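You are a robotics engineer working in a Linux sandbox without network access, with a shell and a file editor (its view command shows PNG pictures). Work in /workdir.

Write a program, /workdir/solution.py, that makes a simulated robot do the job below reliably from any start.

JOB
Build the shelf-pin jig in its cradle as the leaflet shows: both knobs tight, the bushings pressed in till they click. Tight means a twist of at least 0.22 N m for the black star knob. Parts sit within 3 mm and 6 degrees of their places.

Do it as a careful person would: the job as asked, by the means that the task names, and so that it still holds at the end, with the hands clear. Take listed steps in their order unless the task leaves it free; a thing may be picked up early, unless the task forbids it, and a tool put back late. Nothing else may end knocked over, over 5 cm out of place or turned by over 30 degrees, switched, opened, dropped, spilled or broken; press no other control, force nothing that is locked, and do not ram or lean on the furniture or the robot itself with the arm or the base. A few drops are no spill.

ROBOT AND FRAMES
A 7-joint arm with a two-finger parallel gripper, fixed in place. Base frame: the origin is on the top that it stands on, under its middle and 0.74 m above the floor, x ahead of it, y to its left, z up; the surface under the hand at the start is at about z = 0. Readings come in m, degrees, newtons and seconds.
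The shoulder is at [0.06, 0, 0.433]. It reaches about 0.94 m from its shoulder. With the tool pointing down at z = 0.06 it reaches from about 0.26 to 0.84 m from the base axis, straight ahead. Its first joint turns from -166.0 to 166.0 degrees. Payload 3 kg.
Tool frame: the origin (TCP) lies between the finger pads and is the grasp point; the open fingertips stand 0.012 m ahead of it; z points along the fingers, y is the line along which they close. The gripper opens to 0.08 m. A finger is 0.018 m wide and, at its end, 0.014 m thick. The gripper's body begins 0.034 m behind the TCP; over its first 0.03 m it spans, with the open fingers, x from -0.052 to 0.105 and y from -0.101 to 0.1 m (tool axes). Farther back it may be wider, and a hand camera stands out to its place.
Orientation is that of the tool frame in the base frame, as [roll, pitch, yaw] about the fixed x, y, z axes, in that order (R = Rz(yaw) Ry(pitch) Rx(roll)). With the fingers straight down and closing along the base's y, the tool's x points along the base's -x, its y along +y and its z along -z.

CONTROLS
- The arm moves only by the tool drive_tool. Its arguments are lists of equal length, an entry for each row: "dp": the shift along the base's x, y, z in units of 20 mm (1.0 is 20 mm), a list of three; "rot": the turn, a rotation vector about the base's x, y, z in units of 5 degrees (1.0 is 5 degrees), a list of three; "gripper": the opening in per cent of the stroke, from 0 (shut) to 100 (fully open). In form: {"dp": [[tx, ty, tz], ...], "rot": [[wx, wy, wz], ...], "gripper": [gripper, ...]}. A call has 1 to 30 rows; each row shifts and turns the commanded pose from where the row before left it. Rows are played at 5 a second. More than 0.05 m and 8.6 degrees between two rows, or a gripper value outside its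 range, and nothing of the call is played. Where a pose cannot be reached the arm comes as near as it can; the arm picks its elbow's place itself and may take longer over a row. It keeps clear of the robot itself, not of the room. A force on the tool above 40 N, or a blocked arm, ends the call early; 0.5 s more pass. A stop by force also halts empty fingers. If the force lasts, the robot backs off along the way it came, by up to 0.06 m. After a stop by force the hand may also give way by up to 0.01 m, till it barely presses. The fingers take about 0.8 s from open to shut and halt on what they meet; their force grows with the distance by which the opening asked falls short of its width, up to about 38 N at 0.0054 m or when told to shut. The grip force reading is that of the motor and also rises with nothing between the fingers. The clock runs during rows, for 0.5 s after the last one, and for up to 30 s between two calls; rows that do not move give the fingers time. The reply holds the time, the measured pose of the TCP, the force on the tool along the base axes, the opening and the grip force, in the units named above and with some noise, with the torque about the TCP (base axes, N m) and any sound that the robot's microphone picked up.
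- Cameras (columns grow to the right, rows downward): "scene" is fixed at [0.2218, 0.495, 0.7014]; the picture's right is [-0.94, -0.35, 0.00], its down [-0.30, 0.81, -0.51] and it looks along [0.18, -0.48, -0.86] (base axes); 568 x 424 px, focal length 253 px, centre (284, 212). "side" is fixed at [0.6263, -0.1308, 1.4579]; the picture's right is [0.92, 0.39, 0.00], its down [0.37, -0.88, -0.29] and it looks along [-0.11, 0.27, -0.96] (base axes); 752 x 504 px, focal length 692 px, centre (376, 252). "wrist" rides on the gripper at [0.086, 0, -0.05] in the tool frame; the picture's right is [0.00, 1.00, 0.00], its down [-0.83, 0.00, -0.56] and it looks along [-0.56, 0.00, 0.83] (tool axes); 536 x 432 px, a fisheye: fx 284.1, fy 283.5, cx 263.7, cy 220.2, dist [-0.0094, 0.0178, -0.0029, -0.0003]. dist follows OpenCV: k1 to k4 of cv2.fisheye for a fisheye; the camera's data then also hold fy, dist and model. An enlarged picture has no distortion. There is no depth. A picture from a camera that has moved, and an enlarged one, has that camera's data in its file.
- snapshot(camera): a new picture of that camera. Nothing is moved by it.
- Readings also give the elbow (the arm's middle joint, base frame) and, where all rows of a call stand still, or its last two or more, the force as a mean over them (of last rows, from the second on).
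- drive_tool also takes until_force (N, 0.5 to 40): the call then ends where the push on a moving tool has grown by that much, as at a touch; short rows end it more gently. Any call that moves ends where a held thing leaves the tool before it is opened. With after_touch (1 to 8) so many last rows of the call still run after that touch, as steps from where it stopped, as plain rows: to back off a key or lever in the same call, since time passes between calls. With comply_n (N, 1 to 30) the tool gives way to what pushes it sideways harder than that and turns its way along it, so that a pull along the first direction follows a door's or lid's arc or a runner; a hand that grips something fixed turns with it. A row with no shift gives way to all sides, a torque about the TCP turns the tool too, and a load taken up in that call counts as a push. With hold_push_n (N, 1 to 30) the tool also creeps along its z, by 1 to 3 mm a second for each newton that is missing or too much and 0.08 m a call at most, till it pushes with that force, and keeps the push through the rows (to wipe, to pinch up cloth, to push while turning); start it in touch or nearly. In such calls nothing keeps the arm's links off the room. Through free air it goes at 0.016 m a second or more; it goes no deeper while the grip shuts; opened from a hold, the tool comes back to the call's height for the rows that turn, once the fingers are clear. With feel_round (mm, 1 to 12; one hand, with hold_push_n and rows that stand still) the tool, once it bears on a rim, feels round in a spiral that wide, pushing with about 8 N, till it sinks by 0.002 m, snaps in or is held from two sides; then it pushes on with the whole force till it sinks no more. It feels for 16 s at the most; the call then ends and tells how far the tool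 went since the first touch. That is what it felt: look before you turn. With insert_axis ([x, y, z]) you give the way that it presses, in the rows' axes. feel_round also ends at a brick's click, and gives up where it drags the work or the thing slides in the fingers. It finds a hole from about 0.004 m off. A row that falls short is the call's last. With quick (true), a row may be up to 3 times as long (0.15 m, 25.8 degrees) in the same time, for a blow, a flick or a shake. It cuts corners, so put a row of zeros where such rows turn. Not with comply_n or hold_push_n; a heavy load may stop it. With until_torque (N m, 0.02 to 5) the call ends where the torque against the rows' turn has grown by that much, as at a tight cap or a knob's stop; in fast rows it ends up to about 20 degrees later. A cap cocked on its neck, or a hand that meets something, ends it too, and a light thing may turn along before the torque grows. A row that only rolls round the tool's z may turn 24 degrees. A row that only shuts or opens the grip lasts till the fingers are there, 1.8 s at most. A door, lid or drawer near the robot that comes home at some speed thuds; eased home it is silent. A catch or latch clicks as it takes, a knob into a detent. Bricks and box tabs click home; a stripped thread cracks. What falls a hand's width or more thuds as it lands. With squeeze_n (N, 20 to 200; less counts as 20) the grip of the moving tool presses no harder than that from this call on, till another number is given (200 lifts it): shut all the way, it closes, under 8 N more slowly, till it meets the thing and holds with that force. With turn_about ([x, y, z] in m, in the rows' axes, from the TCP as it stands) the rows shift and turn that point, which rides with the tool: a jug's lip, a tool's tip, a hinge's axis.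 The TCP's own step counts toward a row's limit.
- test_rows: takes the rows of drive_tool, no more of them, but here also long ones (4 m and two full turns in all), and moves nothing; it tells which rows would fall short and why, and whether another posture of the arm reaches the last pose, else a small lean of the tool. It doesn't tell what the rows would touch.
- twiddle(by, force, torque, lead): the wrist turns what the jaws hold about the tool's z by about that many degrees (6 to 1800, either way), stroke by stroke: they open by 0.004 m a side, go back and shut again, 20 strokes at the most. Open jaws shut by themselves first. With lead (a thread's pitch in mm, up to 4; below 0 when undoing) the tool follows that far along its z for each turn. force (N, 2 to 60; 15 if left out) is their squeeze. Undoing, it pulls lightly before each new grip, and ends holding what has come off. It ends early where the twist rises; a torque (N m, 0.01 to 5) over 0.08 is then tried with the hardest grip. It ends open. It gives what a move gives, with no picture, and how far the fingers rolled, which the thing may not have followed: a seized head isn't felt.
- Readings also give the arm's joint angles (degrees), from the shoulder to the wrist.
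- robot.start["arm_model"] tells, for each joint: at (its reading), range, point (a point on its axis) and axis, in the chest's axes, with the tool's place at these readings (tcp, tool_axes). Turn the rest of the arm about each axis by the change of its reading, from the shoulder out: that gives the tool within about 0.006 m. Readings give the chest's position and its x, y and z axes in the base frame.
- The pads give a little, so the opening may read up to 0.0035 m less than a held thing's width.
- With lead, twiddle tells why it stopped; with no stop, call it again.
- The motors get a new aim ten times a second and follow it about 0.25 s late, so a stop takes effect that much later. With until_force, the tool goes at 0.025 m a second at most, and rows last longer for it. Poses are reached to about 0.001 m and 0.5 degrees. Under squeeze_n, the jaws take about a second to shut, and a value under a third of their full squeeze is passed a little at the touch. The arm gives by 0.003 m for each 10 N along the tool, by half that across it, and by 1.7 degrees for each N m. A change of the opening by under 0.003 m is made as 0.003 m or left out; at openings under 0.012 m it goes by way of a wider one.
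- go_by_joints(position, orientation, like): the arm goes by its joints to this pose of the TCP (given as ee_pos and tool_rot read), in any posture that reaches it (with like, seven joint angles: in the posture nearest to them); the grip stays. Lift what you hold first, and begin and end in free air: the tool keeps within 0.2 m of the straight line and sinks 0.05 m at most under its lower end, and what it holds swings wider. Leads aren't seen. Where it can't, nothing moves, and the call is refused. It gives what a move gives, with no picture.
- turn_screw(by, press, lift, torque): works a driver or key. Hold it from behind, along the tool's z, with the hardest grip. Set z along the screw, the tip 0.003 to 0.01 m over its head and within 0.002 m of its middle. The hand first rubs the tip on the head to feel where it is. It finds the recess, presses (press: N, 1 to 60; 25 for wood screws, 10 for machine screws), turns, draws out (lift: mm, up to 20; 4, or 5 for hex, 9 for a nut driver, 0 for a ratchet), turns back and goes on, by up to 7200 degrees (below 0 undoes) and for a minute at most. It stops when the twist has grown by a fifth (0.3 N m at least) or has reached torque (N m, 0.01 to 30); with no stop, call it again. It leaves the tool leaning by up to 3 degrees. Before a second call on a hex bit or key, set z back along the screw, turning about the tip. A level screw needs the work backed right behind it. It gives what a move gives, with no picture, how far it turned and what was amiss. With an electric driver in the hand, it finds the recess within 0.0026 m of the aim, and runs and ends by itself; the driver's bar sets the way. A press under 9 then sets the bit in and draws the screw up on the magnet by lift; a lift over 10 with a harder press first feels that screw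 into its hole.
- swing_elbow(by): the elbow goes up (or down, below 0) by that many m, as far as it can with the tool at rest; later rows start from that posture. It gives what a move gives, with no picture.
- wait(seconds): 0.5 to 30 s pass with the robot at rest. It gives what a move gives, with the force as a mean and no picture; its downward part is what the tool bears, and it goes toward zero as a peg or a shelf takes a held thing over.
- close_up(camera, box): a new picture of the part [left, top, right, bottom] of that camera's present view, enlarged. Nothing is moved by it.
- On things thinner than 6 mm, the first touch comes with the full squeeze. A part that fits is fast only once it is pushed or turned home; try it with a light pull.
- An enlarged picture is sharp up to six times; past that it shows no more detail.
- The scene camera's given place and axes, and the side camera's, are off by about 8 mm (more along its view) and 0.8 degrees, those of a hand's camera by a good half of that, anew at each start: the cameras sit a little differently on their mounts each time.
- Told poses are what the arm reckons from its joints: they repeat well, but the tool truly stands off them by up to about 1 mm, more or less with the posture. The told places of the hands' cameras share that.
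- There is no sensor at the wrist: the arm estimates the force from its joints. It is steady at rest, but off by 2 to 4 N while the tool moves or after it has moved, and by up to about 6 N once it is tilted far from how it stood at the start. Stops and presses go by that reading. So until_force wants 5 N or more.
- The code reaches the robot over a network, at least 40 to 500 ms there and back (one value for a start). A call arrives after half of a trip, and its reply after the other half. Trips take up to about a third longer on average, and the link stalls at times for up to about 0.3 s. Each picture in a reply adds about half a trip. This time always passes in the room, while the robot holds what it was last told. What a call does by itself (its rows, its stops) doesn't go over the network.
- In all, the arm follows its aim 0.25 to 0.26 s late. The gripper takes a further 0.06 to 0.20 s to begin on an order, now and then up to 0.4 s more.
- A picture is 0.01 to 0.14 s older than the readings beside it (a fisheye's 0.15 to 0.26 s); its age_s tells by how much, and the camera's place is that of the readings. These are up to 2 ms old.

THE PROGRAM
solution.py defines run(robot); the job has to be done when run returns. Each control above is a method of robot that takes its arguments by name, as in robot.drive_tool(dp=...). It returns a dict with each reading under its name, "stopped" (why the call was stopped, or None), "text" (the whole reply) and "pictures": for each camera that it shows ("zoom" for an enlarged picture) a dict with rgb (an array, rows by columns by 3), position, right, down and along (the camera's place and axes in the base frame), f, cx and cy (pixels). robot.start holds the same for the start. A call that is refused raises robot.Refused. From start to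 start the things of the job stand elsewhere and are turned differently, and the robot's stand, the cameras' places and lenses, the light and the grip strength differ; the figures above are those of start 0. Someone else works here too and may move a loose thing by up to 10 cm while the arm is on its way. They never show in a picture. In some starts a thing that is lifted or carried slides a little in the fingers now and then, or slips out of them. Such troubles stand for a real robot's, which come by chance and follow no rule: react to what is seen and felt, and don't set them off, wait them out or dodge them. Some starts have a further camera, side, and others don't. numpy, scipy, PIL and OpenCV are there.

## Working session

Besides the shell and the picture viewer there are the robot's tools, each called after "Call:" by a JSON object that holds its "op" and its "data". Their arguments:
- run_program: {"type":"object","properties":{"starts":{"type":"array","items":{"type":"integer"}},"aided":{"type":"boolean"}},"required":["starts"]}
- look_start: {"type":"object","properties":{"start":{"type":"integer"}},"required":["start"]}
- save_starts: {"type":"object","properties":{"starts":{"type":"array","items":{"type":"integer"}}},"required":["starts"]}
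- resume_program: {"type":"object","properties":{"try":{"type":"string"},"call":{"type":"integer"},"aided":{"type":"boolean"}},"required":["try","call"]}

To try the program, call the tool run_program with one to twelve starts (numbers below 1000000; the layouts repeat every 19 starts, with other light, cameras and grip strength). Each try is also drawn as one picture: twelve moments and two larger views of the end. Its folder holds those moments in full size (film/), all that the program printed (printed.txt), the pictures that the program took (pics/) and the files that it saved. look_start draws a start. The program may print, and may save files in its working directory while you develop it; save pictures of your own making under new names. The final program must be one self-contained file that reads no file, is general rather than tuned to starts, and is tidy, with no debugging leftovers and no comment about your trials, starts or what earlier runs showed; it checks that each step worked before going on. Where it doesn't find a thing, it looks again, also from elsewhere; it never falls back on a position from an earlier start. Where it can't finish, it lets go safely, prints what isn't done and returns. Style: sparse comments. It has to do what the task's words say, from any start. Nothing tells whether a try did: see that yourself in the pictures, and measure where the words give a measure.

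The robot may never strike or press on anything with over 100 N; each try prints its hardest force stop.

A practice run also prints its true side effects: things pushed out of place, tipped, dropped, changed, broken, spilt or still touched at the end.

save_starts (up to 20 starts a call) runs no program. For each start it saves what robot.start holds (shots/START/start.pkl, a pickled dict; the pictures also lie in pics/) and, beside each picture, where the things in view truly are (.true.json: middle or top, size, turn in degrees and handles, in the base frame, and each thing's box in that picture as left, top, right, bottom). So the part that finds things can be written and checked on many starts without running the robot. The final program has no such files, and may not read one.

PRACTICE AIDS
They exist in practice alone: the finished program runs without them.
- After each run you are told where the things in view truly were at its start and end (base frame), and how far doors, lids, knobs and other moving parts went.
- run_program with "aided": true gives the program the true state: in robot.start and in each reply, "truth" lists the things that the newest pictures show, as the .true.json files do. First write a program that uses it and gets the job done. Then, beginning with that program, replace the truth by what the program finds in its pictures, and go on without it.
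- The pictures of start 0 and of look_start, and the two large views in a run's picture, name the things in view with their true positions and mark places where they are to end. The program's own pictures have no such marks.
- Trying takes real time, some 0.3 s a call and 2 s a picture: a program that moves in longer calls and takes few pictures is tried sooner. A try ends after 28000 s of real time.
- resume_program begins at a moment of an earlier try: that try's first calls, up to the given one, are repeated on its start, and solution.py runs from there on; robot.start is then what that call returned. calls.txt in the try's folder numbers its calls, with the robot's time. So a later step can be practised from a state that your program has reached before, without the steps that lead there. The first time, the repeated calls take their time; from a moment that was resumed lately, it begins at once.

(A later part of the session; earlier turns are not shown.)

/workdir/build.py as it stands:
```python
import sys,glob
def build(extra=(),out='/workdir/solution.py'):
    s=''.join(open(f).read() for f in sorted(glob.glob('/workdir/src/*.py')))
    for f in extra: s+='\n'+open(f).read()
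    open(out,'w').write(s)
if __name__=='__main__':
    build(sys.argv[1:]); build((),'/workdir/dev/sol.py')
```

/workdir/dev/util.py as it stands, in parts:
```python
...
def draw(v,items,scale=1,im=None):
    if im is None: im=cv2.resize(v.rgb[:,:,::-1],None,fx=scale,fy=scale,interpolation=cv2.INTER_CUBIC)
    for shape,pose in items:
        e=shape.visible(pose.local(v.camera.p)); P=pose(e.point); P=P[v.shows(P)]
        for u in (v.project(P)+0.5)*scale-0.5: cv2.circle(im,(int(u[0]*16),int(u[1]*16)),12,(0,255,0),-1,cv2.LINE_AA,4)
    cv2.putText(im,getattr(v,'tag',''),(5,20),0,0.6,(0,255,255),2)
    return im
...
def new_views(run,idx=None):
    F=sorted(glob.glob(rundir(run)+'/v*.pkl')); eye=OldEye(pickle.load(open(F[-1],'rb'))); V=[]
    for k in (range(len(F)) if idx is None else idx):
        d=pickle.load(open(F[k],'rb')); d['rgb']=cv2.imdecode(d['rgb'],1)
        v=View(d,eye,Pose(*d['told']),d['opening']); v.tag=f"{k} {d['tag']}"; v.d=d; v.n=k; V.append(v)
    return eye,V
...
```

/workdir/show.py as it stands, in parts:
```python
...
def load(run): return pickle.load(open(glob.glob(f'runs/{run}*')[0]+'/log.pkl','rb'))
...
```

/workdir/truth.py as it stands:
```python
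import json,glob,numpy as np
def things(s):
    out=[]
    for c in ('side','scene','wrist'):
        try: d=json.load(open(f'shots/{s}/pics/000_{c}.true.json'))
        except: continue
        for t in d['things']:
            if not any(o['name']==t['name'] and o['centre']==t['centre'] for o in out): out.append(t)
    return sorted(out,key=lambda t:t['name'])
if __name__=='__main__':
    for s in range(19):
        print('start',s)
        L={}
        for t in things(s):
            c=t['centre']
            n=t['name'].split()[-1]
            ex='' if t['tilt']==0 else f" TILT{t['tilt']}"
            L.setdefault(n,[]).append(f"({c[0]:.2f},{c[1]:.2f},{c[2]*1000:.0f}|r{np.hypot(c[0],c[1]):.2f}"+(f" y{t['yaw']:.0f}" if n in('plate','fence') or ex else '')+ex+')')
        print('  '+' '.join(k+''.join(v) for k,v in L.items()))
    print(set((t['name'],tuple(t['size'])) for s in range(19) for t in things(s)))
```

```bash
cd /workdir && ls runs/013_start18 | head -20; head -c 6000 runs/013_start18/log.txt; python3 truth.py 2>/dev/null | grep -A30 -i "18" | head -30
```

```text
calls.txt
film
film.png
log.txt
moves.txt
pics
printed.txt
solution.py
v000.pkl
v001.pkl
v002.pkl
v003.pkl
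v004.pkl
v005.pkl
v006.pkl
v007.pkl
v008.pkl
v009.pkl
v010.pkl
v011.pkl
[c14 18s v4] leaflet [942.16 204.91   0.  ] yaw -164.58 tilt 0.0 score 0.46
[c26 41s v8] leaflet [605.83  -5.31   0.  ] yaw -133.00 tilt 0.0 score 0.91
[c26 41s v8] cradle [394.9   78.39   0.  ] yaw -129.79 tilt 0.0 score 0.80
[c26 41s v8] table -130.8 [-0.64  0.66 -0.46  0.47]
[c42 62s v16] calibration [395.35  79.19  -0.04] yaw -130.38 tilt 0.0 score 0.79 4 [ 3.58 -2.28 -1.01] [-0.36 -0.66  0.36]
[c42 62s v16] calibration [395.34  79.19  -0.08] yaw -130.46 tilt 0.0 score 0.79 4 [ 3.79 -2.33 -0.98] [-0.36 -0.71  0.42]
[c59 86s v21] table -130.5 [-0.65  0.65 -0.46  0.47]
[c59 86s v21] bushing holder [569.23 285.13   0.  ] yaw 139.56 tilt 0.0 score 0.94
[c59 86s v21] knob holder [ 260.84 -164.8     0.  ] yaw 144.74 tilt 0.0 score 0.94
[c59 86s v21] fence [435.66   0.46  13.  ] yaw 54.22 tilt 0.0 score 0.72
[c59 86s v21] guide plate [ 170.53 -259.06    6.  ] yaw -26.81 tilt 0.0 score 0.68
[c59 86s v21] plate rest [ 176.67 -246.47    0.  ] yaw 152.81 tilt 0.0 score 0.31
[c59 86s v21] gone bushing [ 242.38 -331.19   15.  ] yaw 0.00 tilt 0.0
[c59 86s v21] gone bushing [ 271.57 -345.97   15.  ] yaw 0.00 tilt 0.0
[c59 86s v21] gone bushing [ 113.08 -266.56   15.  ] yaw 0.00 tilt 0.0
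[c59 86s v21] gone bushing [ 197.34 -308.62   15.  ] yaw 0.00 tilt 0.0
[c59 86s v21] gone bushing [ 149.27 -284.62   15.  ] yaw 0.00 tilt 0.0
[c59 86s v21] gone bushing [  30.53 -213.5    15.  ] yaw 0.00 tilt 0.0
[c59 86s v21] gone bushing [  49.81 -174.66   15.  ] yaw 0.00 tilt 0.0
[c59 86s v21] gone bushing [359.18  62.64  15.  ] yaw 0.00 tilt 0.0
[c59 86s v21] gone bushing [ 271.68 -347.49   15.  ] yaw 0.00 tilt 0.0
[c59 86s v21] gone bushing [ 210.59 -318.27   15.  ] yaw 0.00 tilt 0.0
[c59 86s v21] gone bushing [ 235.54 -331.22   15.  ] yaw 0.00 tilt 0.0
[c59 86s v21] noticed [bushing [ 340.14 -223.17   15.  ] yaw 0.00 tilt 0.0; bushing [ 293.71 -190.65   15.  ] yaw 0.00 tilt 0.0; knob [119.69 -19.17  15.  ] yaw 0.00 tilt 0.0; bushing [613.37 105.95  15.  ] yaw 0.00 tilt 0.0; knob [392.41  68.9   15.  ] yaw 0.00 tilt 0.0; index pin [699.45 173.12  15.  ] yaw 0.00 tilt 0.0; bushing [336.35 131.19  15.  ] yaw 0.00 tilt 0.0; knob [230.47 131.87  15.  ] yaw 0.00 tilt 0.0; bushing [442.41 244.89  15.  ] yaw 0.00 tilt 0.0; bushing [334.11 199.61  15.  ] yaw 0.00 tilt 0.0; knob [114.28  18.51  15.  ] yaw 0.00 tilt 0.0; knob [111.28  51.69  15.  ] yaw 0.00 tilt 0.0; bushing [500.97 -96.22  15.  ] yaw 0.00 tilt 0.0; bushing [526.04 -69.91  15.  ] yaw 0.00 tilt 0.0; bushing [551.41 -42.86  15.  ] yaw 0.00 tilt 0.0; bushing [576.71 -15.97  15.  ] yaw 0.00 tilt 0.0; bushing [621.96  31.73  15.  ] yaw 0.00 tilt 0.0; bushing [603.63  12.31  15.  ] yaw 0.00 tilt 0.0; bushing [647.48  58.67  15.  ] yaw 0.00 tilt 0.0; bushing [673.18  85.72  15.  ] yaw 0.00 tilt 0.0; bushing [ 87.97 391.88  15.  ] yaw 0.00 tilt 0.0; bushing [321.63 623.88  15.  ] yaw 0.00 tilt 0.0; bushing [261.63 579.2   15.  ] yaw 0.00 tilt 0.0; bushing [322.76 655.22  15.  ] yaw 0.00 tilt 0.0; bushing [686.62 354.88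  15.  ] yaw 0.00 tilt 0.0; bushing [-313.48 -114.76   15.  ] yaw 0.00 tilt 0.0; bushing [-299.79  -69.09   15.  ] yaw 0.00 tilt 0.0; bushing [ 526.37 -235.62   15.  ] yaw 0.00 tilt 0.0; bushing [ 504.92 -215.29   15.  ] yaw 0.00 tilt 0.0; bushing [ 478.91 -190.78   15.  ] yaw 0.00 tilt 0.0; bushing [ 456.44 -169.57   15.  ] yaw 0.00 tilt 0.0; knob [107.18 -54.45  15.  ] yaw 0.00 tilt 0.0; bushing [  27.71 -220.31   15.  ] yaw 0.00 tilt 0.0; bushing [ 168.27 -297.26   15.  ] yaw 0.00 tilt 0.0; bushing [ 104.66 -265.75   15.  ] yaw 0.00 tilt 0.0; bushing [  75.31 -251.07   15.  ] yaw 0.00 tilt 0.0; bushing [  44.38 -180.51   15.  ] yaw 0.00 tilt 0.0; bushing [ 134.53 -280.8    15.  ] yaw 0.00 tilt 0.0; bushing [ 585.57 -290.22   15.  ] yaw 0.00 tilt 0.0]
[c67 107s v25]   recognised knob [387.79  67.48  23.66] yaw 76.13 tilt 1.6 score 0.67 [knob; bushing]
[c70 114s v25] grasp knob [387.79  67.48  23.66] yaw 76.13 tilt 1.6 tool [387.9   67.41  34.16] yaw -49.87 tilt 180.0 [  10.1   22.1   -2.6  162.2  -15.8   -4.5 -107. ]
[c72 115s v26] last look [388.08  66.91  23.82] yaw 75.93 tilt 1.6 score 0.68
[c74 120s v26] gripped 33.3 [ 0.15  0.06 10.58] yaw -126.13 tilt 178.6
[c78 123s v27] in hand [ 0.44 -0.54 11.04] yaw -125.97 tilt 179.6 score 0.61 [-0.01  0.   -1.  ] 33.3
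[c80 128s v27] park [320.  380.   22.1] yaw -0.00 tilt 180.0 [320.44 380.54  11.06] yaw 125.97 tilt 0.4
[c95 145s v32] located fence [435.76   2.38  13.9 ] yaw -125.63 tilt 5.8@-32 score 0.68
[c98 149s v32] grasp fence [435.76   2.38  13.9 ] yaw -125.63 tilt 5.8@-32 tool [436.48   1.93  22.36] yaw 54.37 tilt 174.2@148 [ -38.8   31.2   25.7  147.5  -51.7   14.7 -198.8]
[c100 150s v33] last look [434.85   2.79  13.48] yaw -125.70 tilt 5.8@-32 score 0.63
[c102 155s v33] gripped 21.9 [-1.12 -0.8   9.47] yaw 180.00 tilt 179.7
[c106 159s v34] in hand [-1.12  0.58  6.72] yaw -179.46 tilt 179.3 score 0.56 [ 0.    0.01 -1.  ] 21.9
[c108 161s v34] bring [409.89  68.23  34.64] yaw 50.08 tilt 179.3 [  -4.3   12.5    9.8  161.4  -23.4    6.5 -201.6]
[c109 163s v34]   aim [ 0.12 -0.6   0.15] [ 0.25 -0.11  0.02] [ 0.   0.9 -2.8]
[c110 164s v34]   aim [0.15 0.05 0.16] [-0.23 -0.37  0.02] [ 0.6  1.6 -1.6]
[c111 166s v34]    drive_tool {'until_force': 10} [410.4  69.   33.7] F [2.5 0.6 0.4] w 21.9 stopped in row 9: the force on the tool changed by as much as was aske 
[c111 166s v34]   aim [0.5  0.8  4.05] [0.23 0.03 0.02] [2.5 0.6 0.4]
[c123 178s v38] located fence [409.72  67.25  25.31] yaw 49.44 tilt 1.0 score 0.65
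[c123 178s v38] fence in cradle [-0.25 18.68 25.39] yaw -0.10 tilt 1.0
[c133 191s v42] located guide plate [ 171.03 -260.49   18.48] yaw -26.74 tilt 0.9 score 0.66
[c133 191s v42] gone bushing [ 168.27 -297.26   15.  ] yaw 0.00 tilt 0.0
[c133 191s v42] gone bushing [ 104.66 -265.75   15.  ] yaw 0.00 tilt 0.0
[c133 191s v42] gone bushing [  75.31 -251.07   15.  ] yaw 0.00 tilt 0.0
[c133 191s v42] gone bushing [ 134.53 -280.8    15.  ] yaw 0.00 tilt 0.0
[c133 191s v42] gone bushing [  27.71 -2  knob(0.59,0.34,11|r0.68)(0.45,0.27,23|r0.52) plate(0.79,0.35,18|r0.87 y105) pin(0.42,0.40,18|r0.58) bushing(0.30,0.41,11|r0.51)(0.10,0.47,11|r0.48)(0.36,0.38,11|r0.52)(0.26,0.41,11|r0.48)(0.30,0.33,11|r0.45) fence(0.49,0.09,27|r0.49 y20) washer(0.67,0.34,29|r0.75)(0.67,0.39,29|r0.78)
start 1
  knob(0.32,0.08,11|r0.33)(0.46,0.13,11|r0.48) plate(0.87,0.20,12|r0.89 y-21 TILT5) holder(0.08,0.26,9|r0.27) leaflet(0.51,0.55,133|r0.75) pin(0.21,0.33,18|r0.39) bushing(-0.00,0.26,9|r0.26 y56 TILT69)(0.23,0.30,11|r0.37 y-169 TILT2)(0.18,0.11,11|r0.22)(0.38,0.12,11|r0.40)(0.27,0.31,9|r0.41 y64 TILT69) fence(0.35,0.39,27|r0.52 y175) washer(0.63,0.24,29|r0.67)(0.65,0.29,29|r0.71)
start 2
  knob(0.40,0.48,11|r0.63)(0.52,0.47,11|r0.70) plate(0.78,0.39,18|r0.87 y117) holder(0.62,0.31,17|r0.69) rest(0.78,0.39,6|r0.87) pin(0.43,0.21,18|r0.48) bushing(0.28,0.10,11|r0.30)(0.41,0.25,11|r0.48 y-164 TILT3)(0.24,0.14,11|r0.27)(-0.00,0.31,11|r0.31)(0.20,0.40,11|r0.45) fence(0.39,0.40,27|r0.56 y5) washer(0.62,0.36,29|r0.71)(0.62,0.41,29|r0.75)
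start 3
  knob(0.48,0.18,23|r0.52)(0.42,0.03,25|r0.42 y141 TILT41) plate(0.34,-0.22,14|r0.40 y-31 TILT15) holder(0.69,0.39,9|r0.79)(0.37,0.01,17|r0.37) leaflet(0.75,-0.06,133|r0.76) pin(0.40,0.30,18|r0.50) bushing(0.77,0.22,11|r0.80)(0.54,0.37,11|r0.66)(0.67,0.26,11|r0.72)(0.50,0.40,11|r0.64)(0.53,0.31,11|r0.61) fence(0.60,0.08,27|r0.61 y65) washer(0.41,-0.02,29|r0.41)(0.45,-0.05,29|r0.45)
start 4
  knob(0.60,0.11,11|r0.61 y15 TILT180)(0.61,0.16,13|r0.63 y-52 TILT54) plate(0.84,0.15,18|r0.85 y98) holder(0.16,0.19,9|r0.24) leaflet(0.43,0.50,133|r0.66) pin(0.30,0.09,18|r0.32) bushing(0.07,0.25,11|r0.26)(0.44,0.12,11|r0.45 y-39 TILT2)(0.24,-0.05,11|r0.24)(0.15,0.30,11|r0.33)(0.40,0.36,11|r0.54) fence(0.44,0.29,27|r0.52 y-13) washer(0.70,0.25,29|r0.74)(0.70,0.30,29|r0.76)
start 5
  knob(0.37,0.15,23|r0.40)(0.28,0.15,11|r0.32) plate(0.19,-0.24,18|r0.31 y-52) holder(0.50,0.31,9|r0.59) pin(0.54,0.10,18|r0.55) bushing(0.50,0.09,11|r0.51)(0.30,0.35,11|r0.46)(0.46,0.04,11|r0.46)(0.26,0.23,11|r0.35)(0.58,0.14,11|r0.60) fence(0.39,0.06,27|r0.40 y-132) washer(0.29,-0.17,29|r0.33)(0.33,-0.20,29|r0.39)
start 6
  knob(0.27,0.52,23|r0.59)(0.43,0.25,11|r0.49) plate(0.34,0.01,6|r0.34 y-126) holder(0.24,0.24,17|r0.34) pin(0.22,0.55,18|r0.59) bushing(0.41,0.44,11|r0.60)(0.13,0.70,11|r0.71)(0.20,0.59,11|r0.63)(0.34,0.63,11|r0.72)(0.35,0.54,10|r0.64 y-99 TILT90) fence(0.41,0.63,27|r0.75 y85) washer(0.28,0.24,29|r0.38)(0.34,0.25,29|r0.42)
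start 7
  knob(0.42,0.06,23|r0.43)(0.31,0.08,13|r0.32 y61 TILT54) plate(0.11,-0.29,18|r0.31 y-28) holder(0.61,0.21,9|r0.65) pin(0.42,0.31,18|r0.52) bushing(0.26,0.10,11|r0.27)(0.32,0.27,11|r0.41)(0.60,0.38,11|r0.71)(0.31,0.17,11|r0.36)(0.55,0.16,9|r0.57 y-38 TILT69) fence(0.48,-0.04,27|r0.49 y-139) washer(0.27,-0.17,29|r0.32)(0.31,-0.21,29|r0.37)
start 8
  knob(0.19,0.42,23|r0.46)(0.39,0.20,13|r0.44 y-24 TILT47) plate(0.40,0.08,18|r0.41 y2) holder(0.17,0.71,9|r0.73)(0.24,0.19,17|r0.31) leaflet(0.53,0.53,133|r0.75) pin(0.05,0.68,18|r0.68) bushing(0.08,0.57,11|r0.58)(0.34,0.69,11|r0.77)(0.24,0.57,11|r0.62 y-4 TILT3)(0.06,0.53,11|r0.53)(0.38,0.59,11|r0.70) fence(0.33,0.48,27|r0.58 y-84) washer(0.29,0.19,29|r0.35)(0.34,0.19,29|r0.39)
start 9
  knob(0.22,-0.10,11|r0.24)(0.27,0.02,11|r0.27) plate(0.08,-0.27,18|r0.28 y-64) holder(0.58,0.19,9|r0.61)(0.19,-0.17,17|r0.26) leaflet(0.60,-0.18,133|r0.63) pin(0.38,0.16,18|r0.41) bushing(0.51,0.28,10|r0.58 y48 TILT90)(0.74,0.14,11|r0.75)(0.56,0.39,11|r0.68)(0.65,0.28,11|r0.71)(0.35,0.27,11|r0.45) fence(0.44,-0.05,27|r0.44 y-135) washer(0.22,-0.20,29|r0.30)(0.26,-0.24,29|r0.36)
start 10
  knob(0.18,-0.51,11|r0.54)(0.31,-0.35,23|r0.47) plate(0.28,-0.79,18|r0.84 y19) holder(0.28,-0.15,9|r0.32) pin(0.41,-0.16,18|r0.44) bushing(0.43,-0.21,11|r0.48)(0.08,-0.20,11|r0.22)(0.46,-0.48,11|r0.67)(0.27,-0.23,11|r0.36)(0.43,-0.06,11|r0.44) fence(0.39,-0.38,27|r0.54 y-88) washer(0.30,-0.65,29|r0.72)(0.36,-0.65,29|r0.74)
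start 11
  knob(0.18,-0.18,22|r0.25 y-5 TILT8)(0.30,-0.17,23|r0.34) plate(-0.05,-0.33,18|r0.33 y-74) holder(0.62,-0.18,9|r0.65) leaflet(0.34,-0.52,133|r0.62) pin(0.48,-0.11,18|r0.49) bushing(0.57,-0.06,11|r0.57)(0.44,-0.34,11|r0.55)(0.74,-0.23,11|r0.78)(0.42,-0.11,11|r0.43)(0.53,-0.21,11|r0.57) fence(0.35,-0.27,27|r0.44 y-171) washer(0.12,-0.28,29|r0.31)(0.12,-0.34,29|r0.36)
start 12
  knob(0.34,0.08,14|r0.35 y24 TILT53)(0.38,0.12,17|r0.40 y-44 TILT90) plate(0.24,-0.11,18|r0.27 y-41) holder(0.71,0.38,9|r0.80)(0.32,0.01,17|r0.32) pin(0.58,0.34,18|r0.68) bushing(0.71,0.23,11|r0.75)(0.46,0.21,10|r0.51 y53 TILT90)(0.84,0.29,11|r0.89)(0.52,0.28,11|r0.59)(0.57,0.47,11|r0.73) fence(0.61,0.07,27|r0.62 y-158) washer(0.35,-0.02,29|r0.35)(0.39,-0.06,29|r0.40)
start 13
  knob(0.36,-0.08,11|r0.37)(0.27,0.02,11|r0.27) plate(0.63,-0.29,18|r0.69 y17) holder(0.17,0.22,9|r0.28)(0.48,-0.17,17|r0.51) leaflet(0.55,0.31,133|r0.63) pin(0.25,0.15,18|r0.29) bushing(0.24,-0.11,11|r0.27)(0.26,0.35,11|r0.43)(0.29,0.20,11|r0.35)(0.18,0.05,11|r0.18)(0.33,0.17,9|r0.37 y168 TILT69) fence(0.45,0.11,27|r0.46 y143) washer(0.51,-0.14,29|r0.53)(0.55,-0.09,29|r0.56)
start 14
  knob(0.38,0.41,11|r0.56)(0.20,0.46,23|r0.50) plate(0.38,0.07,16|r0.38 y143 TILT4) holder(0.15,0.73,9|r0.75)(0.19,0.27,17|r0.33) pin(0.15,0.44,18|r0.46) bushing(0.06,0.61,11|r0.62)(0.04,0.79,9|r0.79 y-100 TILT69)(0.26,0.64,11|r0.69)(0.27,0.54,11|r0.60)(0.36,0.68,11|r0.77) fence(0.32,0.50,27|r0.59 y-85) washer(0.24,0.26,29|r0.36)(0.29,0.26,29|r0.39)
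start 15
```

```bash
cd /workdir && cat mont.py; cat > dev/t5.py <<'EOF'
from util import *
eye,V=new_views('013_start18',range(22))
W=[v for v in V if v.dist is not None]
ims=[]
for v in W:
    if v.n in (4,6,8,12,16,17,18,19,20): ims.append(draw(v,[]))
im=np.vstack([np.hstack(ims[i:i+3]) for i in (0,3,6)])
cv2.imwrite('/workdir/m1.png',im)
EOF
cd dev && python3 t5.py
```

```text
import pickle,numpy as np,cv2,sys
def mont(ims,cols,scale=1.0):
    h=max(i.shape[0] for i in ims);w=max(i.shape[1] for i in ims)
    rows=(len(ims)+cols-1)//cols
    M=np.zeros((rows*h,cols*w,3),np.uint8)
    for k,i in enumerate(ims):
        M[(k//cols)*h:(k//cols)*h+i.shape[0],(k%cols)*w:(k%cols)*w+i.shape[1]]=i
    if scale!=1: M=cv2.resize(M,None,fx=scale,fy=scale,interpolation=cv2.INTER_AREA if scale<1 else cv2.INTER_CUBIC)
    return M
if __name__=='__main__':
    ims=[]
    for s in range(19):
        st=pickle.load(open(f'shots/{s}/start.pkl','rb'))
        im=st['pictures']['scene']['rgb'][:,:,::-1].copy()
        cv2.putText(im,str(s),(5,25),0,1,(0,255,255),2)
        ims.append(im)
        print(s,list(st['pictures']),st['ee_pos'],st['tool_rot'],st['pictures']['scene']['position'],st['pictures']['scene']['f'],st['pictures']['scene']['rgb'].shape,st['pictures']['wrist']['f'],st['pictures']['wrist']['rgb'].shape,st['chest position'])
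    cv2.imwrite('m1.png',mont(ims[:9],3))
    cv2.imwrite('m2.png',mont(ims[9:],4))
```

View /workdir/m1.png

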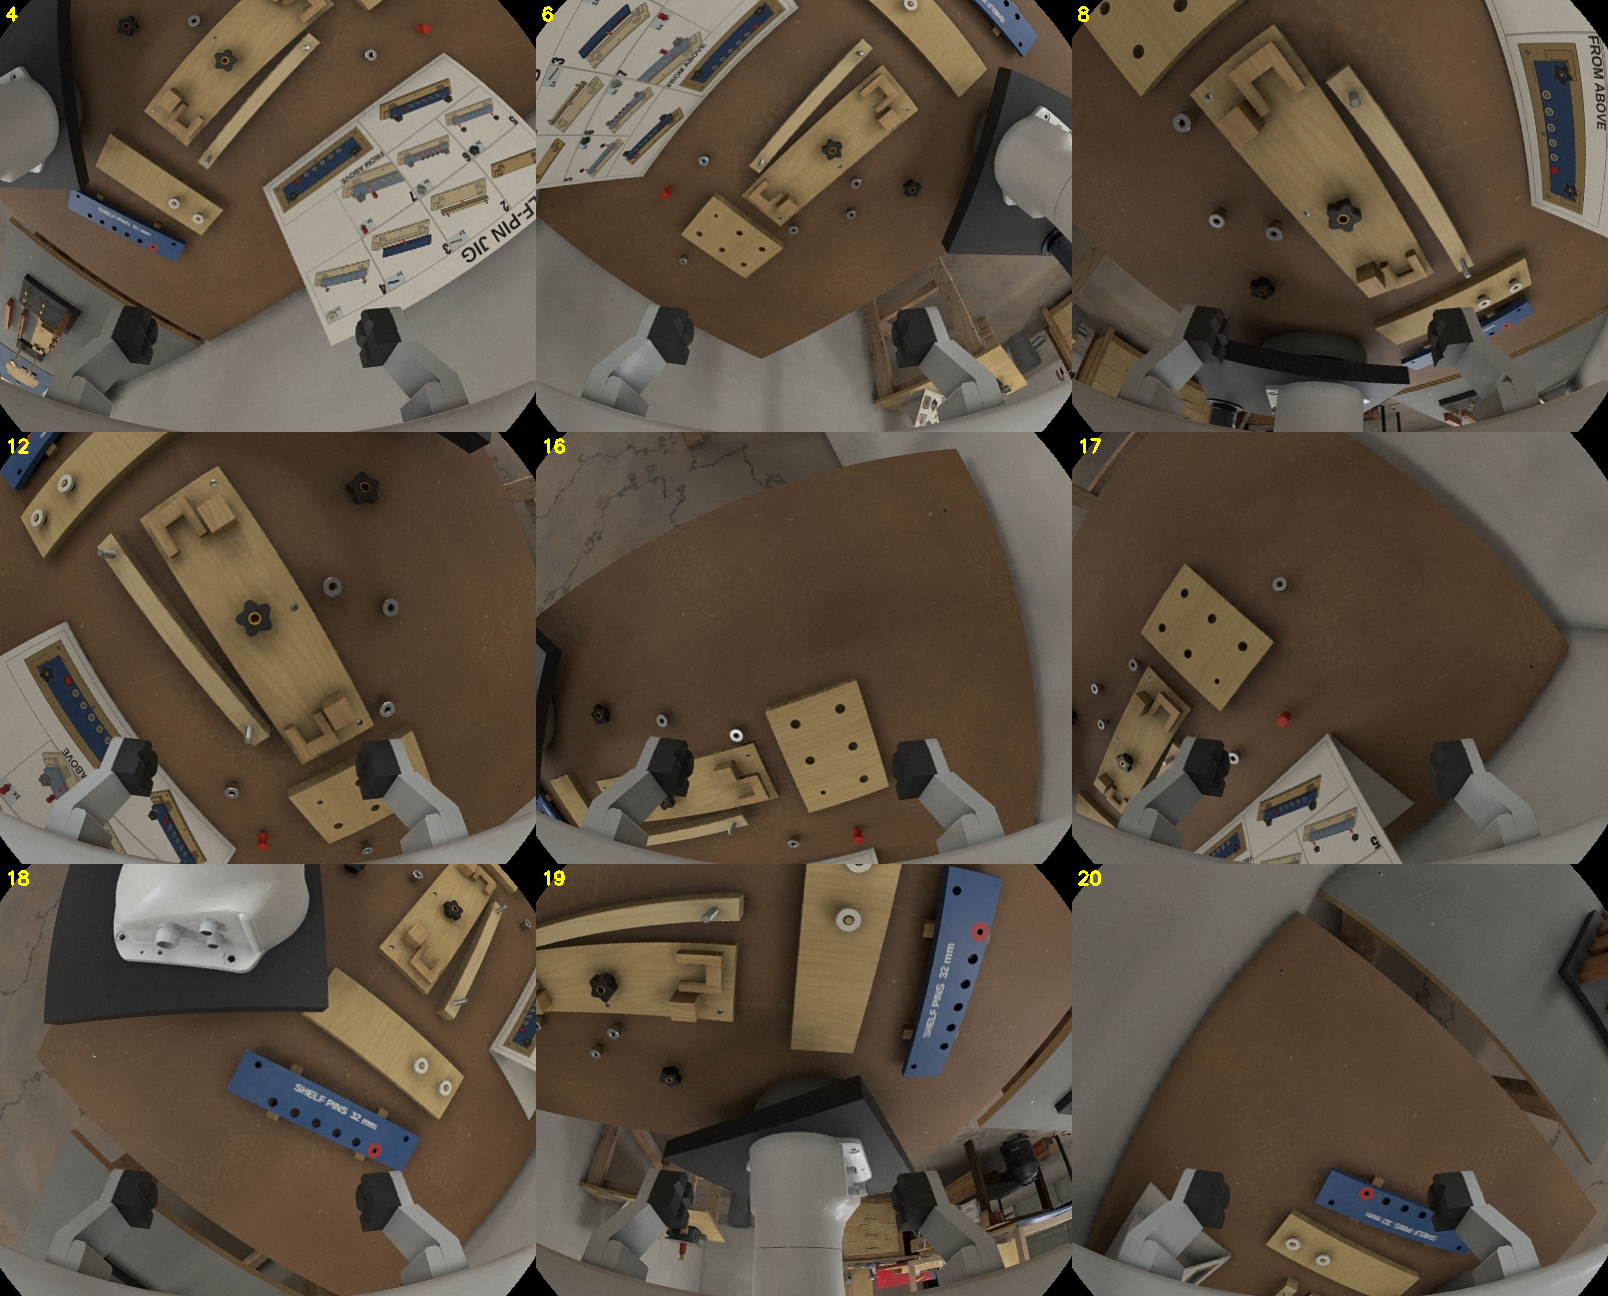

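```bash
cd /workdir && cat dev/layouts.py | head -30; cat truth.py; python3 - <<'EOF'
import json,glob
for f in sorted(glob.glob('/workdir/shots/18/**/*.true.json',recursive=True))[:1]:
    d=json.load(open(f)); print(f); print(json.dumps(d)[:1800])
EOF
cat runs/013_start18/printed.txt | cut -c1-400 | head -30
```

```text
LAYOUTS={0: [('knob', [0.591, 0.342, 0.011], -143.0, 0), ('knob', [0.446, 0.266, 0.023], 78.0, 0), ('plate', [0.792, 0.352, 0.018], 105.0, 0), ('pin', [0.418, 0.398, 0.018], 23.0, 0), ('bushing', [0.305, 0.406, 0.011], 129.0, 0), ('bushing', [0.105, 0.466, 0.011], 149.0, 0), ('bushing', [0.358, 0.378, 0.011], 142.0, 0), ('bushing', [0.255, 0.406, 0.011], 55.0, 0), ('bushing', [0.304, 0.328, 0.011], -171.0, 0), ('fence', [0.487, 0.087, 0.027], 20.0, 0), ('washer', [0.669, 0.338, 0.029], 1.0, 0), ('washer', [0.668, 0.393, 0.029], 1.0, 0)], 1: [('knob', [0.322, 0.077, 0.011], 17.0, 0), ('knob', [0.458, 0.127, 0.011], -176.0, 0), ('plate', [0.87, 0.198, 0.012], -21.0, 5), ('pin', [0.21, 0.334, 0.018], -90.0, 0), ('bushing', [-0.004, 0.258, 0.009], 56.0, 69), ('bushing', [0.226, 0.298, 0.011], -169.0, 2), ('bushing', [0.185, 0.113, 0.011], -130.0, 0), ('bushing', [0.378, 0.119, 0.011], -44.0, 0), ('bushing', [0.266, 0.308, 0.009], 64.0, 69), ('fence', [0.349, 0.392, 0.027], 175.0, 0), ('washer', [0.626, 0.236, 0.029], -23.0, 0), ('washer', [0.648, 0.287, 0.029], -23.0, 0)], 2: [('knob', [0.404, 0.477, 0.011], 136.0, 0), ('knob', [0.517, 0.473, 0.011], 81.0, 0), ('plate', [0.781, 0.387, 0.018], 117.0, 0), ('pin', [0.434, 0.207, 0.018], 44.0, 0), ('bushing', [0.279, 0.103, 0.011], 160.0, 0), ('bushing', [0.409, 0.251, 0.011], -164.0, 3), ('bushing', [0.236, 0.139, 0.011], 22.0, 0), ('bushing', [-0.002, 0.308, 0.011], 106.0, 0), ('bushing', [0.2, 0.402, 0.011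], -139.0, 0), ('fence', [0.389, 0.401, 0.027], 5.0, 0), ('washer', [0.619, 0.356, 0.029], -2.0, 0), ('washer', [0.622, 0.411, 0.029], -2.0, 0)], 3: [('knob', [0.485, 0.183, 0.023], -27.0, 0), ('knob', [0.42, 0.032, 0.025], 141.0, 41), ('plate', [0.337, -0.219, 0.014], -31.0, 15), ('pin', [0.4, 0.3, 0.018], 88.0, 0), ('bushing', [0.766, 0.216, 0.011], 131.0, 0), ('bushing', [0.541, 0.372, 0.011], 172.0, 0), ('bushing', [0.671, 0.256, 0.011], -25.0, 0), ('bushing', [0.498, 0.4, 0.011], -32.0, 0), ('bushing', [0.531, 0.31, 0.011], 168.0, 0), ('fence', [0.603, 0.079, 0.027], 65.0, 0), ('washer', [0.405, -0.019, 0.029], -130.0, 0), ('washer', [0.447, -0.054, 0.029], -130.0, 0)], 4: [('knob', [0.602, 0.109, 0.011], 15.0, 180), ('knob', [0.612, 0.161, 0.013], -52.0, 54), ('plate', [0.84, 0.154, 0.018], 98.0, 0), ('pin', [0.302, 0.091, 0.018], -149.0, 0), ('bushing', [0.074, 0.249, 0.011], 149.0, 0), ('bushing', [0.437, 0.125, 0.011], -39.0, 2), ('bushing', [0.237, -0.05, 0.011], -99.0, 0), ('bushing', [0.151, 0.299, 0.011], 63.0, 0), ('bushing', [0.397, 0.36, 0.011], 163.0, 0), ('fence', [0.44, 0.286, 0.027], -13.0, 0), ('washer', [0.697, 0.246, 0.029], 0.0, 0), ('washer', [0.696, 0.301, 0.029], 0.0, 0)], 5: [('knob', [0.372, 0.148, 0.023], -85.0, 0), ('knob', [0.276, 0.153, 0.011], 109.0, 0), ('plate', [0.186, -0.244, 0.018], -52.0, 0), ('pin', [0.544, 0.105, 0.018], 165.0, 0), ('bushing', [0.501, 0.09, 0.011], -65.0, 0), ('bushing', [0.304, 0.35, 0.011], -34.0, 0), ('bushing', [0.457, 0.038, 0.011], -112.0, 0), ('bushing', [0.263, 0.232, 0.011], 152.0, 0), ('bushing', [0.579, 0.139, 0.011], -163.0, 0), ('fence', [0.394, 0.055, 0.027], -132.0, 0), ('washer', [0.289, -0.165, 0.029], -132.0, 0), ('washer', [0.33, -0.202, 0.029], -132.0, 0)], 6: [('knob', [0.274, 0.518, 0.023],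 134.0, 0), ('knob', [0.426, 0.246, 0.011], 92.0, 0), ('plate', [0.342, 0.01, 0.006], -126.0, 0), ('pin', [0.217, 0.548, 0.018], 146.0, 0), ('bushing', [0.411, 0.443, 0.011], -174.0, 0), ('bushing', [0.13, 0.697, 0.011], -164.0, 0), ('bushing', [0.202, 0.593, 0.011], 75.0, 0), ('bushing', [0.342, 0.632, 0.011], -8.0, 0), ('bushing', [0.351, 0.539, 0.01], -99.0, 90), ('fence', [0.406, 0.627, 0.027], 85.0, 0), ('washer', [0.285, 0.244, 0.029], -88.0, 0), ('washer', [0.34, 0.247, 0.029], -88.0, 0)], 7: [('knob', [0.421, 0.063, 0.023], -138.0, 0), ('knob', [0.306, 0.084, 0.013], 61.0, 54), ('plate', [0.111, -0.286, 0.018], -28.0, 0), ('pin', [0.416, 0.308, 0.018], 0.0, 0), ('bushing', [0.255, 0.097, 0.011], 102.0, 0), ('bushing', [0.317, 0.265, 0.011], 1.0, 0), ('bushing', [0.6, 0.376, 0.011], 92.0, 0), ('bushing', [0.314, 0.173, 0.011], -26.0, 0), ('bushing', [0.548, 0.157, 0.009], -38.0, 69), ('fence', [0.484, -0.039, 0.027], -139.0, 0), ('washer', [0.266, -0.17, 0.029], -130.0, 0), ('washer', [0.309, -0.206, 0.029], -130.0, 0)], 8: [('knob', [0.19, 0.42, 0.023], -88.0, 0), ('knob', [0.39, 0.196, 0.013], -24.0, 47), ('plate', [0.398, 0.083, 0.018], 2.0, 0), ('pin', [0.052, 0.681, 0.018], 69.0, 0), ('bushing', [0.081, 0.572, 0.011], 172.0, 0), ('bushing', [0.338, 0.694, 0.011], -37.0, 0), ('bushing', [0.244, 0.572, 0.011], -4.0, 3), ('bushing', [0.056, 0.528, 0.011], -151.0, 0), ('bushing', [0.38, 0.593, 0.011], 6.0, 0), ('fence', [0.332, 0.478, 0.027], -84.0, 0), ('washer', [0.287, 0.192, 0.029], -92.0, 0), ('washer', [0.342, 0.19, 0.029], -92.0, 0)], 9: [('knob', [0.217, -0.104, 0.011], -64.0, 0), ('knob', [0.272, 0.023, 0.011], 35.0, 0), ('plate', [0.077, -0.267, 0.018], -64.0, 0), ('pin', [0.383, 0.156, 0.018], -103.0, 0), ('bushing', [0.512, 0.28, 0.01], 48.0, 90), ('bushing',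 [0.742, 0.135, 0.011], -32.0, 0), ('bushing', [0.557, 0.389, 0.011], 86.0, 0), ('bushing', [0.651, 0.281, 0.011], -104.0, 0), ('bushing', [0.353, 0.272, 0.011], 78.0, 0), ('fence', [0.438, -0.046, 0.027], -135.0, 0), ('washer', [0.223, -0.203, 0.029], -138.0, 0), ('washer', [0.26, -0.244, 0.029], -138.0, 0)], 10: [('knob', [0.178, -0.513, 0.011], 14.0, 0), ('knob', [0.306, -0.353, 0.023], 153.0, 0), ('plate', [0.279, -0.788, 0.018], 19.0, 0), ('pin', [0.414, -0.162, 0.018], 98.0, 0), ('bushing', [0.43, -0.212, 0.011], -64.0, 0), ('bushing', [0.077, -0.205, 0.011], -91.0, 0), ('bushing', [0.459, -0.485, 0.011], -28.0, 0), ('bushing', [0.271, -0.235, 0.011], 45.0, 0), ('bushing', [0.433, -0.058, 0.011], 156.0, 0), ('fence', [0.389, -0.377, 0.027], -88.0, 0), ('washer', [0.302, -0.649, 0.029], -93.0, 0), ('washer', [0.357, -0.652, 0.029], -93.0, 0)], 11: [('knob', [0.177, -0.176, 0.022], -5.0, 8), ('knob', [0.3, -0.166, 0.023], 132.0, 0), ('plate', [-0.048, -0.326, 0.018], -74.0, 0), ('pin', [0.481, -0.112, 0.018], -177.0, 0), ('bushing', [0.571, -0.056, 0.011], -7.0, 0), ('bushing', [0.438, -0.338, 0.011], 96.0, 0), ('bushing', [0.742, -0.228, 0.011], -45.0, 0), ('bushing', [0.419, -0.113, 0.011], -51.0, 0), ('bushing', [0.532, -0.213, 0.011], 136.0, 0), ('fence', [0.349, -0.268, 0.027], -171.0, 0), ('washer', [0.121, -0.282, 0.029], 177.0, 0), ('washer', [0.118, -0.337, 0.029], 177.0, 0)], 12: [('knob', [0.342, 0.079, 0.014], 24.0, 53), ('knob', [0.377, 0.125, 0.017], -44.0, 90), ('plate', [0.242, -0.111, 0.018], -41.0, 0), ('pin', [0.585, 0.342, 0.018], -145.0, 0), ('bushing', [0.71, 0.234, 0.011], -163.0, 0), ('bushing', [0.46, 0.211, 0.01], 53.0, 90), ('bushing', [0.845, 0.289, 0.011], -120.0, 0), ('bushing', [0.515, 0.285, 0.011], 86.0, 0), ('bushing', [0.567, 0.467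, 0.011], 127.0, 0), ('fence', [0.614, 0.071, 0.027], -158.0, 0), ('washer', [0.353, -0.024, 0.029], -134.0, 0), ('washer', [0.393, -0.062, 0.029], -134.0, 0)], 13: [('knob', [0.36, -0.076, 0.011], -165.0, 0), ('knob', [0.269, 0.022, 0.011], -153.0, 0), ('plate', [0.627, -0.288, 0.018], 17.0, 0), ('pin', [0.247, 0.153, 0.018], 59.0, 0), ('bushing', [0.242, -0.108, 0.011], 60.0, 0), ('bushing', [0.255, 0.347, 0.011], 50.0, 0), ('bushing', [0.292, 0.199, 0.011], 97.0, 0), ('bushing', [0.177, 0.049, 0.011], -130.0, 0), ('bushing', [0.33, 0.167, 0.009], 168.0, 69), ('fence', [0.451, 0.112, 0.027], 143.0, 0), ('washer', [0.513, -0.136, 0.029], -40.0, 0), ('washer', [0.549, -0.094, 0.029], -40.0, 0)], 14: [('knob', [0.384, 0.407, 0.011], -98.0, 0), ('knob', [0.204, 0.459, 0.023], 124.0, 0), ('plate', [0.376, 0.075, 0.016], 143.0, 4), ('pin', [0.148, 0.439, 0.018], -51.0, 0), ('bushing', [0.062, 0.614, 0.011], 73.0, 0), ('bushing', [0.039, 0.789, 0.009], -100.0, 69), ('bushing', [0.263, 0.643, 0.011], -82.0, 0), ('bushing', [0.274, 0.536, 0.011], 74.0, 0), ('bushing', [0.364, 0.683, 0.011], -21.0, 0), ('fence', [0.315, 0.499, 0.027], -85.0, 0), ('washer', [0.238, 0.264, 0.029], -95.0, 0), ('washer', [0.293, 0.26, 0.029], -95.0, 0)], 15: [('knob', [0.38, -0.084, 0.023], 154.0, 0), ('knob', [0.252, 0.043, 0.011], -141.0, 0), ('plate', [0.147, -0.39, 0.01], -131.0, 2), ('pin', [0.517, 0.141, 0.018], 70.0, 0), ('bushing', [0.358, 0.01, 0.011], 18.0, 3), ('bushing', [0.721, 0.098, 0.009], -166.0, 69), ('bushing', [0.68, 0.324, 0.011], -174.0, 0), ('bushing', [0.315, -0.003, 0.011], -118.0, 0), ('bushing', [0.653, 0.029, 0.011], 141.0, 0), ('fence', [0.49, -0.071, 0.027], -137.0, 0), ('washer', [0.356, -0.247, 0.029], -137.0, 0), ('washer', [0.393, -0.288, 0.029], -137.0, 0)], 16: [('knob',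 [0.435, -0.258, 0.011], -93.0, 0), ('knob', [0.318, 0.145, 0.011], 145.0, 0), ('plate', [0.167, -0.21, 0.014], -140.0, 9), ('pin', [0.622, 0.014, 0.018], 122.0, 0), ('bushing', [0.641, 0.173, 0.011], 107.0, 3), ('bushing', [0.365, 0.251, 0.011], 169.0, 0), ('bushing', [0.807, 0.271, 0.017], -86.0, 5), ('bushing', [0.464, 0.326, 0.011], -13.0, 0), ('bushing', [0.505, 0.198, 0.011], -73.0, 0), ('fence', [0.535, 0.015, 0.027], -136.0, 0), ('washer', [0.364, -0.097, 0.029], -133.0, 0), ('washer', [0.405, -0.134, 0.029], -133.0, 0)], 17: [('knob', [0.419, 0.312, 0.011], -31.0, 180), ('knob', [0.377, 0.139, 0.016], 171.0, 90), ('plate', [0.296, 0.057, 0.018], -14.0, 0), ('pin', [0.395, 0.414, 0.018], -169.0, 0), ('bushing', [0.061, 0.568, 0.011], 70.0, 0), ('bushing', [0.41, 0.684, 0.011], -7.0, 0), ('bushing', [0.144, 0.751, 0.011], -2.0, 0), ('bushing', [0.163, 0.555, 0.011], 140.0, 0), ('bushing', [0.021, 0.522, 0.011], -155.0, 0), ('fence', [0.355, 0.463, 0.027], -90.0, 0), ('washer', [0.332, 0.206, 0.029], -88.0, 0), ('washer', [0.387, 0.207, 0.029], -88.0, 0)], 18: [('knob', [0.222, 0.13, 0.011], -152.0, 0), ('knob', [0.389, 0.068, 0.023], 4.0, 0), ('plate', [0.171, -0.259, 0.018], -26.0, 0), ('pin', [0.691, 0.175, 0.018], -50.0, 0), ('bushing', [0.609, 0.106, 0.011], 113.0, 0), ('bushing', [0.332, 0.198, 0.011], -103.0, 0), ('bushing', [0.687, 0.355, 0.011], -133.0, 0), ('bushing', [0.335, 0.131, 0.011], 31.0, 0), ('bushing', [0.439, 0.243, 0.011], -52.0, 0), ('fence', [0.435, 0.002, 0.027], 55.0, 0), ('washer', [0.299, -0.19, 0.029], -125.0, 0), ('washer', [0.344, -0.221, 0.029], -125.0, 0)]}
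import json,glob,numpy as np
def things(s):
    out=[]
    for c in ('side','scene','wrist'):
        try: d=json.load(open(f'shots/{s}/pics/000_{c}.true.json'))
        except: continue
        for t in d['things']:
            if not any(o['name']==t['name'] and o['centre']==t['centre'] for o in out): out.append(t)
    return sorted(out,key=lambda t:t['name'])
if __name__=='__main__':
    for s in range(19):
        print('start',s)
        L={}
        for t in things(s):
            c=t['centre']
            n=t['name'].split()[-1]
            ex='' if t['tilt']==0 else f" TILT{t['tilt']}"
            L.setdefault(n,[]).append(f"({c[0]:.2f},{c[1]:.2f},{c[2]*1000:.0f}|r{np.hypot(c[0],c[1]):.2f}"+(f" y{t['yaw']:.0f}" if n in('plate','fence') or ex else '')+ex+')')
        print('  '+' '.join(k+''.join(v) for k,v in L.items()))
    print(set((t['name'],tuple(t['size'])) for s in range(19) for t in things(s)))
/workdir/shots/18/pics/000_scene.true.json
{"time_s": 0.0, "things": [{"name": "studded maple fence", "centre": [0.435, 0.002, 0.027], "size": [0.28, 0.022, 0.053], "yaw": 55.0, "tilt": 0, "foot_top_z": [0.0, 0.053], "box": [248, 190, 262, 247]}, {"name": "blue guide plate", "centre": [0.171, -0.259, 0.018], "size": [0.28, 0.058, 0.012], "yaw": -26.0, "tilt": 0, "foot_top_z": [0.012, 0.024], "box": [179, 286, 301, 353]}, {"name": "red index pin", "centre": [0.691, 0.175, 0.018], "size": [0.016, 0.016, 0.036], "yaw": -50.0, "tilt": 0, "foot_top_z": [0.0, 0.036]}, {"name": "white nylon washer", "centre": [0.299, -0.19, 0.029], "size": [0.022, 0.022, 0.006], "yaw": -125.0, "tilt": 0, "foot_top_z": [0.026, 0.032], "box": [258, 261, 266, 268]}, {"name": "white nylon washer", "centre": [0.344, -0.221, 0.029], "size": [0.022, 0.022, 0.006], "yaw": -125.0, "tilt": 0, "foot_top_z":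 [0.026, 0.032], "box": [277, 258, 284, 265]}, {"name": "steel drill bushing", "centre": [0.609, 0.106, 0.011], "size": [0.02, 0.02, 0.022], "yaw": 113.0, "tilt": 0, "foot_top_z": [0.0, 0.022]}, {"name": "steel drill bushing", "centre": [0.332, 0.198, 0.011], "size": [0.02, 0.02, 0.022], "yaw": -103.0, "tilt": 0, "foot_top_z": [0.0, 0.022]}, {"name": "steel drill bushing", "centre": [0.687, 0.355, 0.011], "size": [0.02, 0.02, 0.022], "yaw": -133.0, "tilt": 0, "foot_top_z": [0.0, 0.022]}, {"name": "steel drill bushing", "centre": [0.335, 0.131, 0.011], "size": [0.02, 0.02, 0.022], "yaw": 31.0, "tilt": 0, "foot_top_z": [0.0, 0.022]}, {"name": "steel drill bushing", "centre": [0.439, 0.243, 0.011], "size": [0.02, 0.02, 0.022], "yaw": -52.0, "tilt": 0, "foot_top_z": [0.0, 0.022]}, {"name": "black star knob", "centre": [0.222, 0.13, 0.011], "size": [0.034, 0.035, 0.022], "yaw": -152.0, "tilt": 0, "foot_top_z": [0.0, 0.022], "box": [178, 224, 190, 23
EXC
real 292.09670066833496 views 81
```

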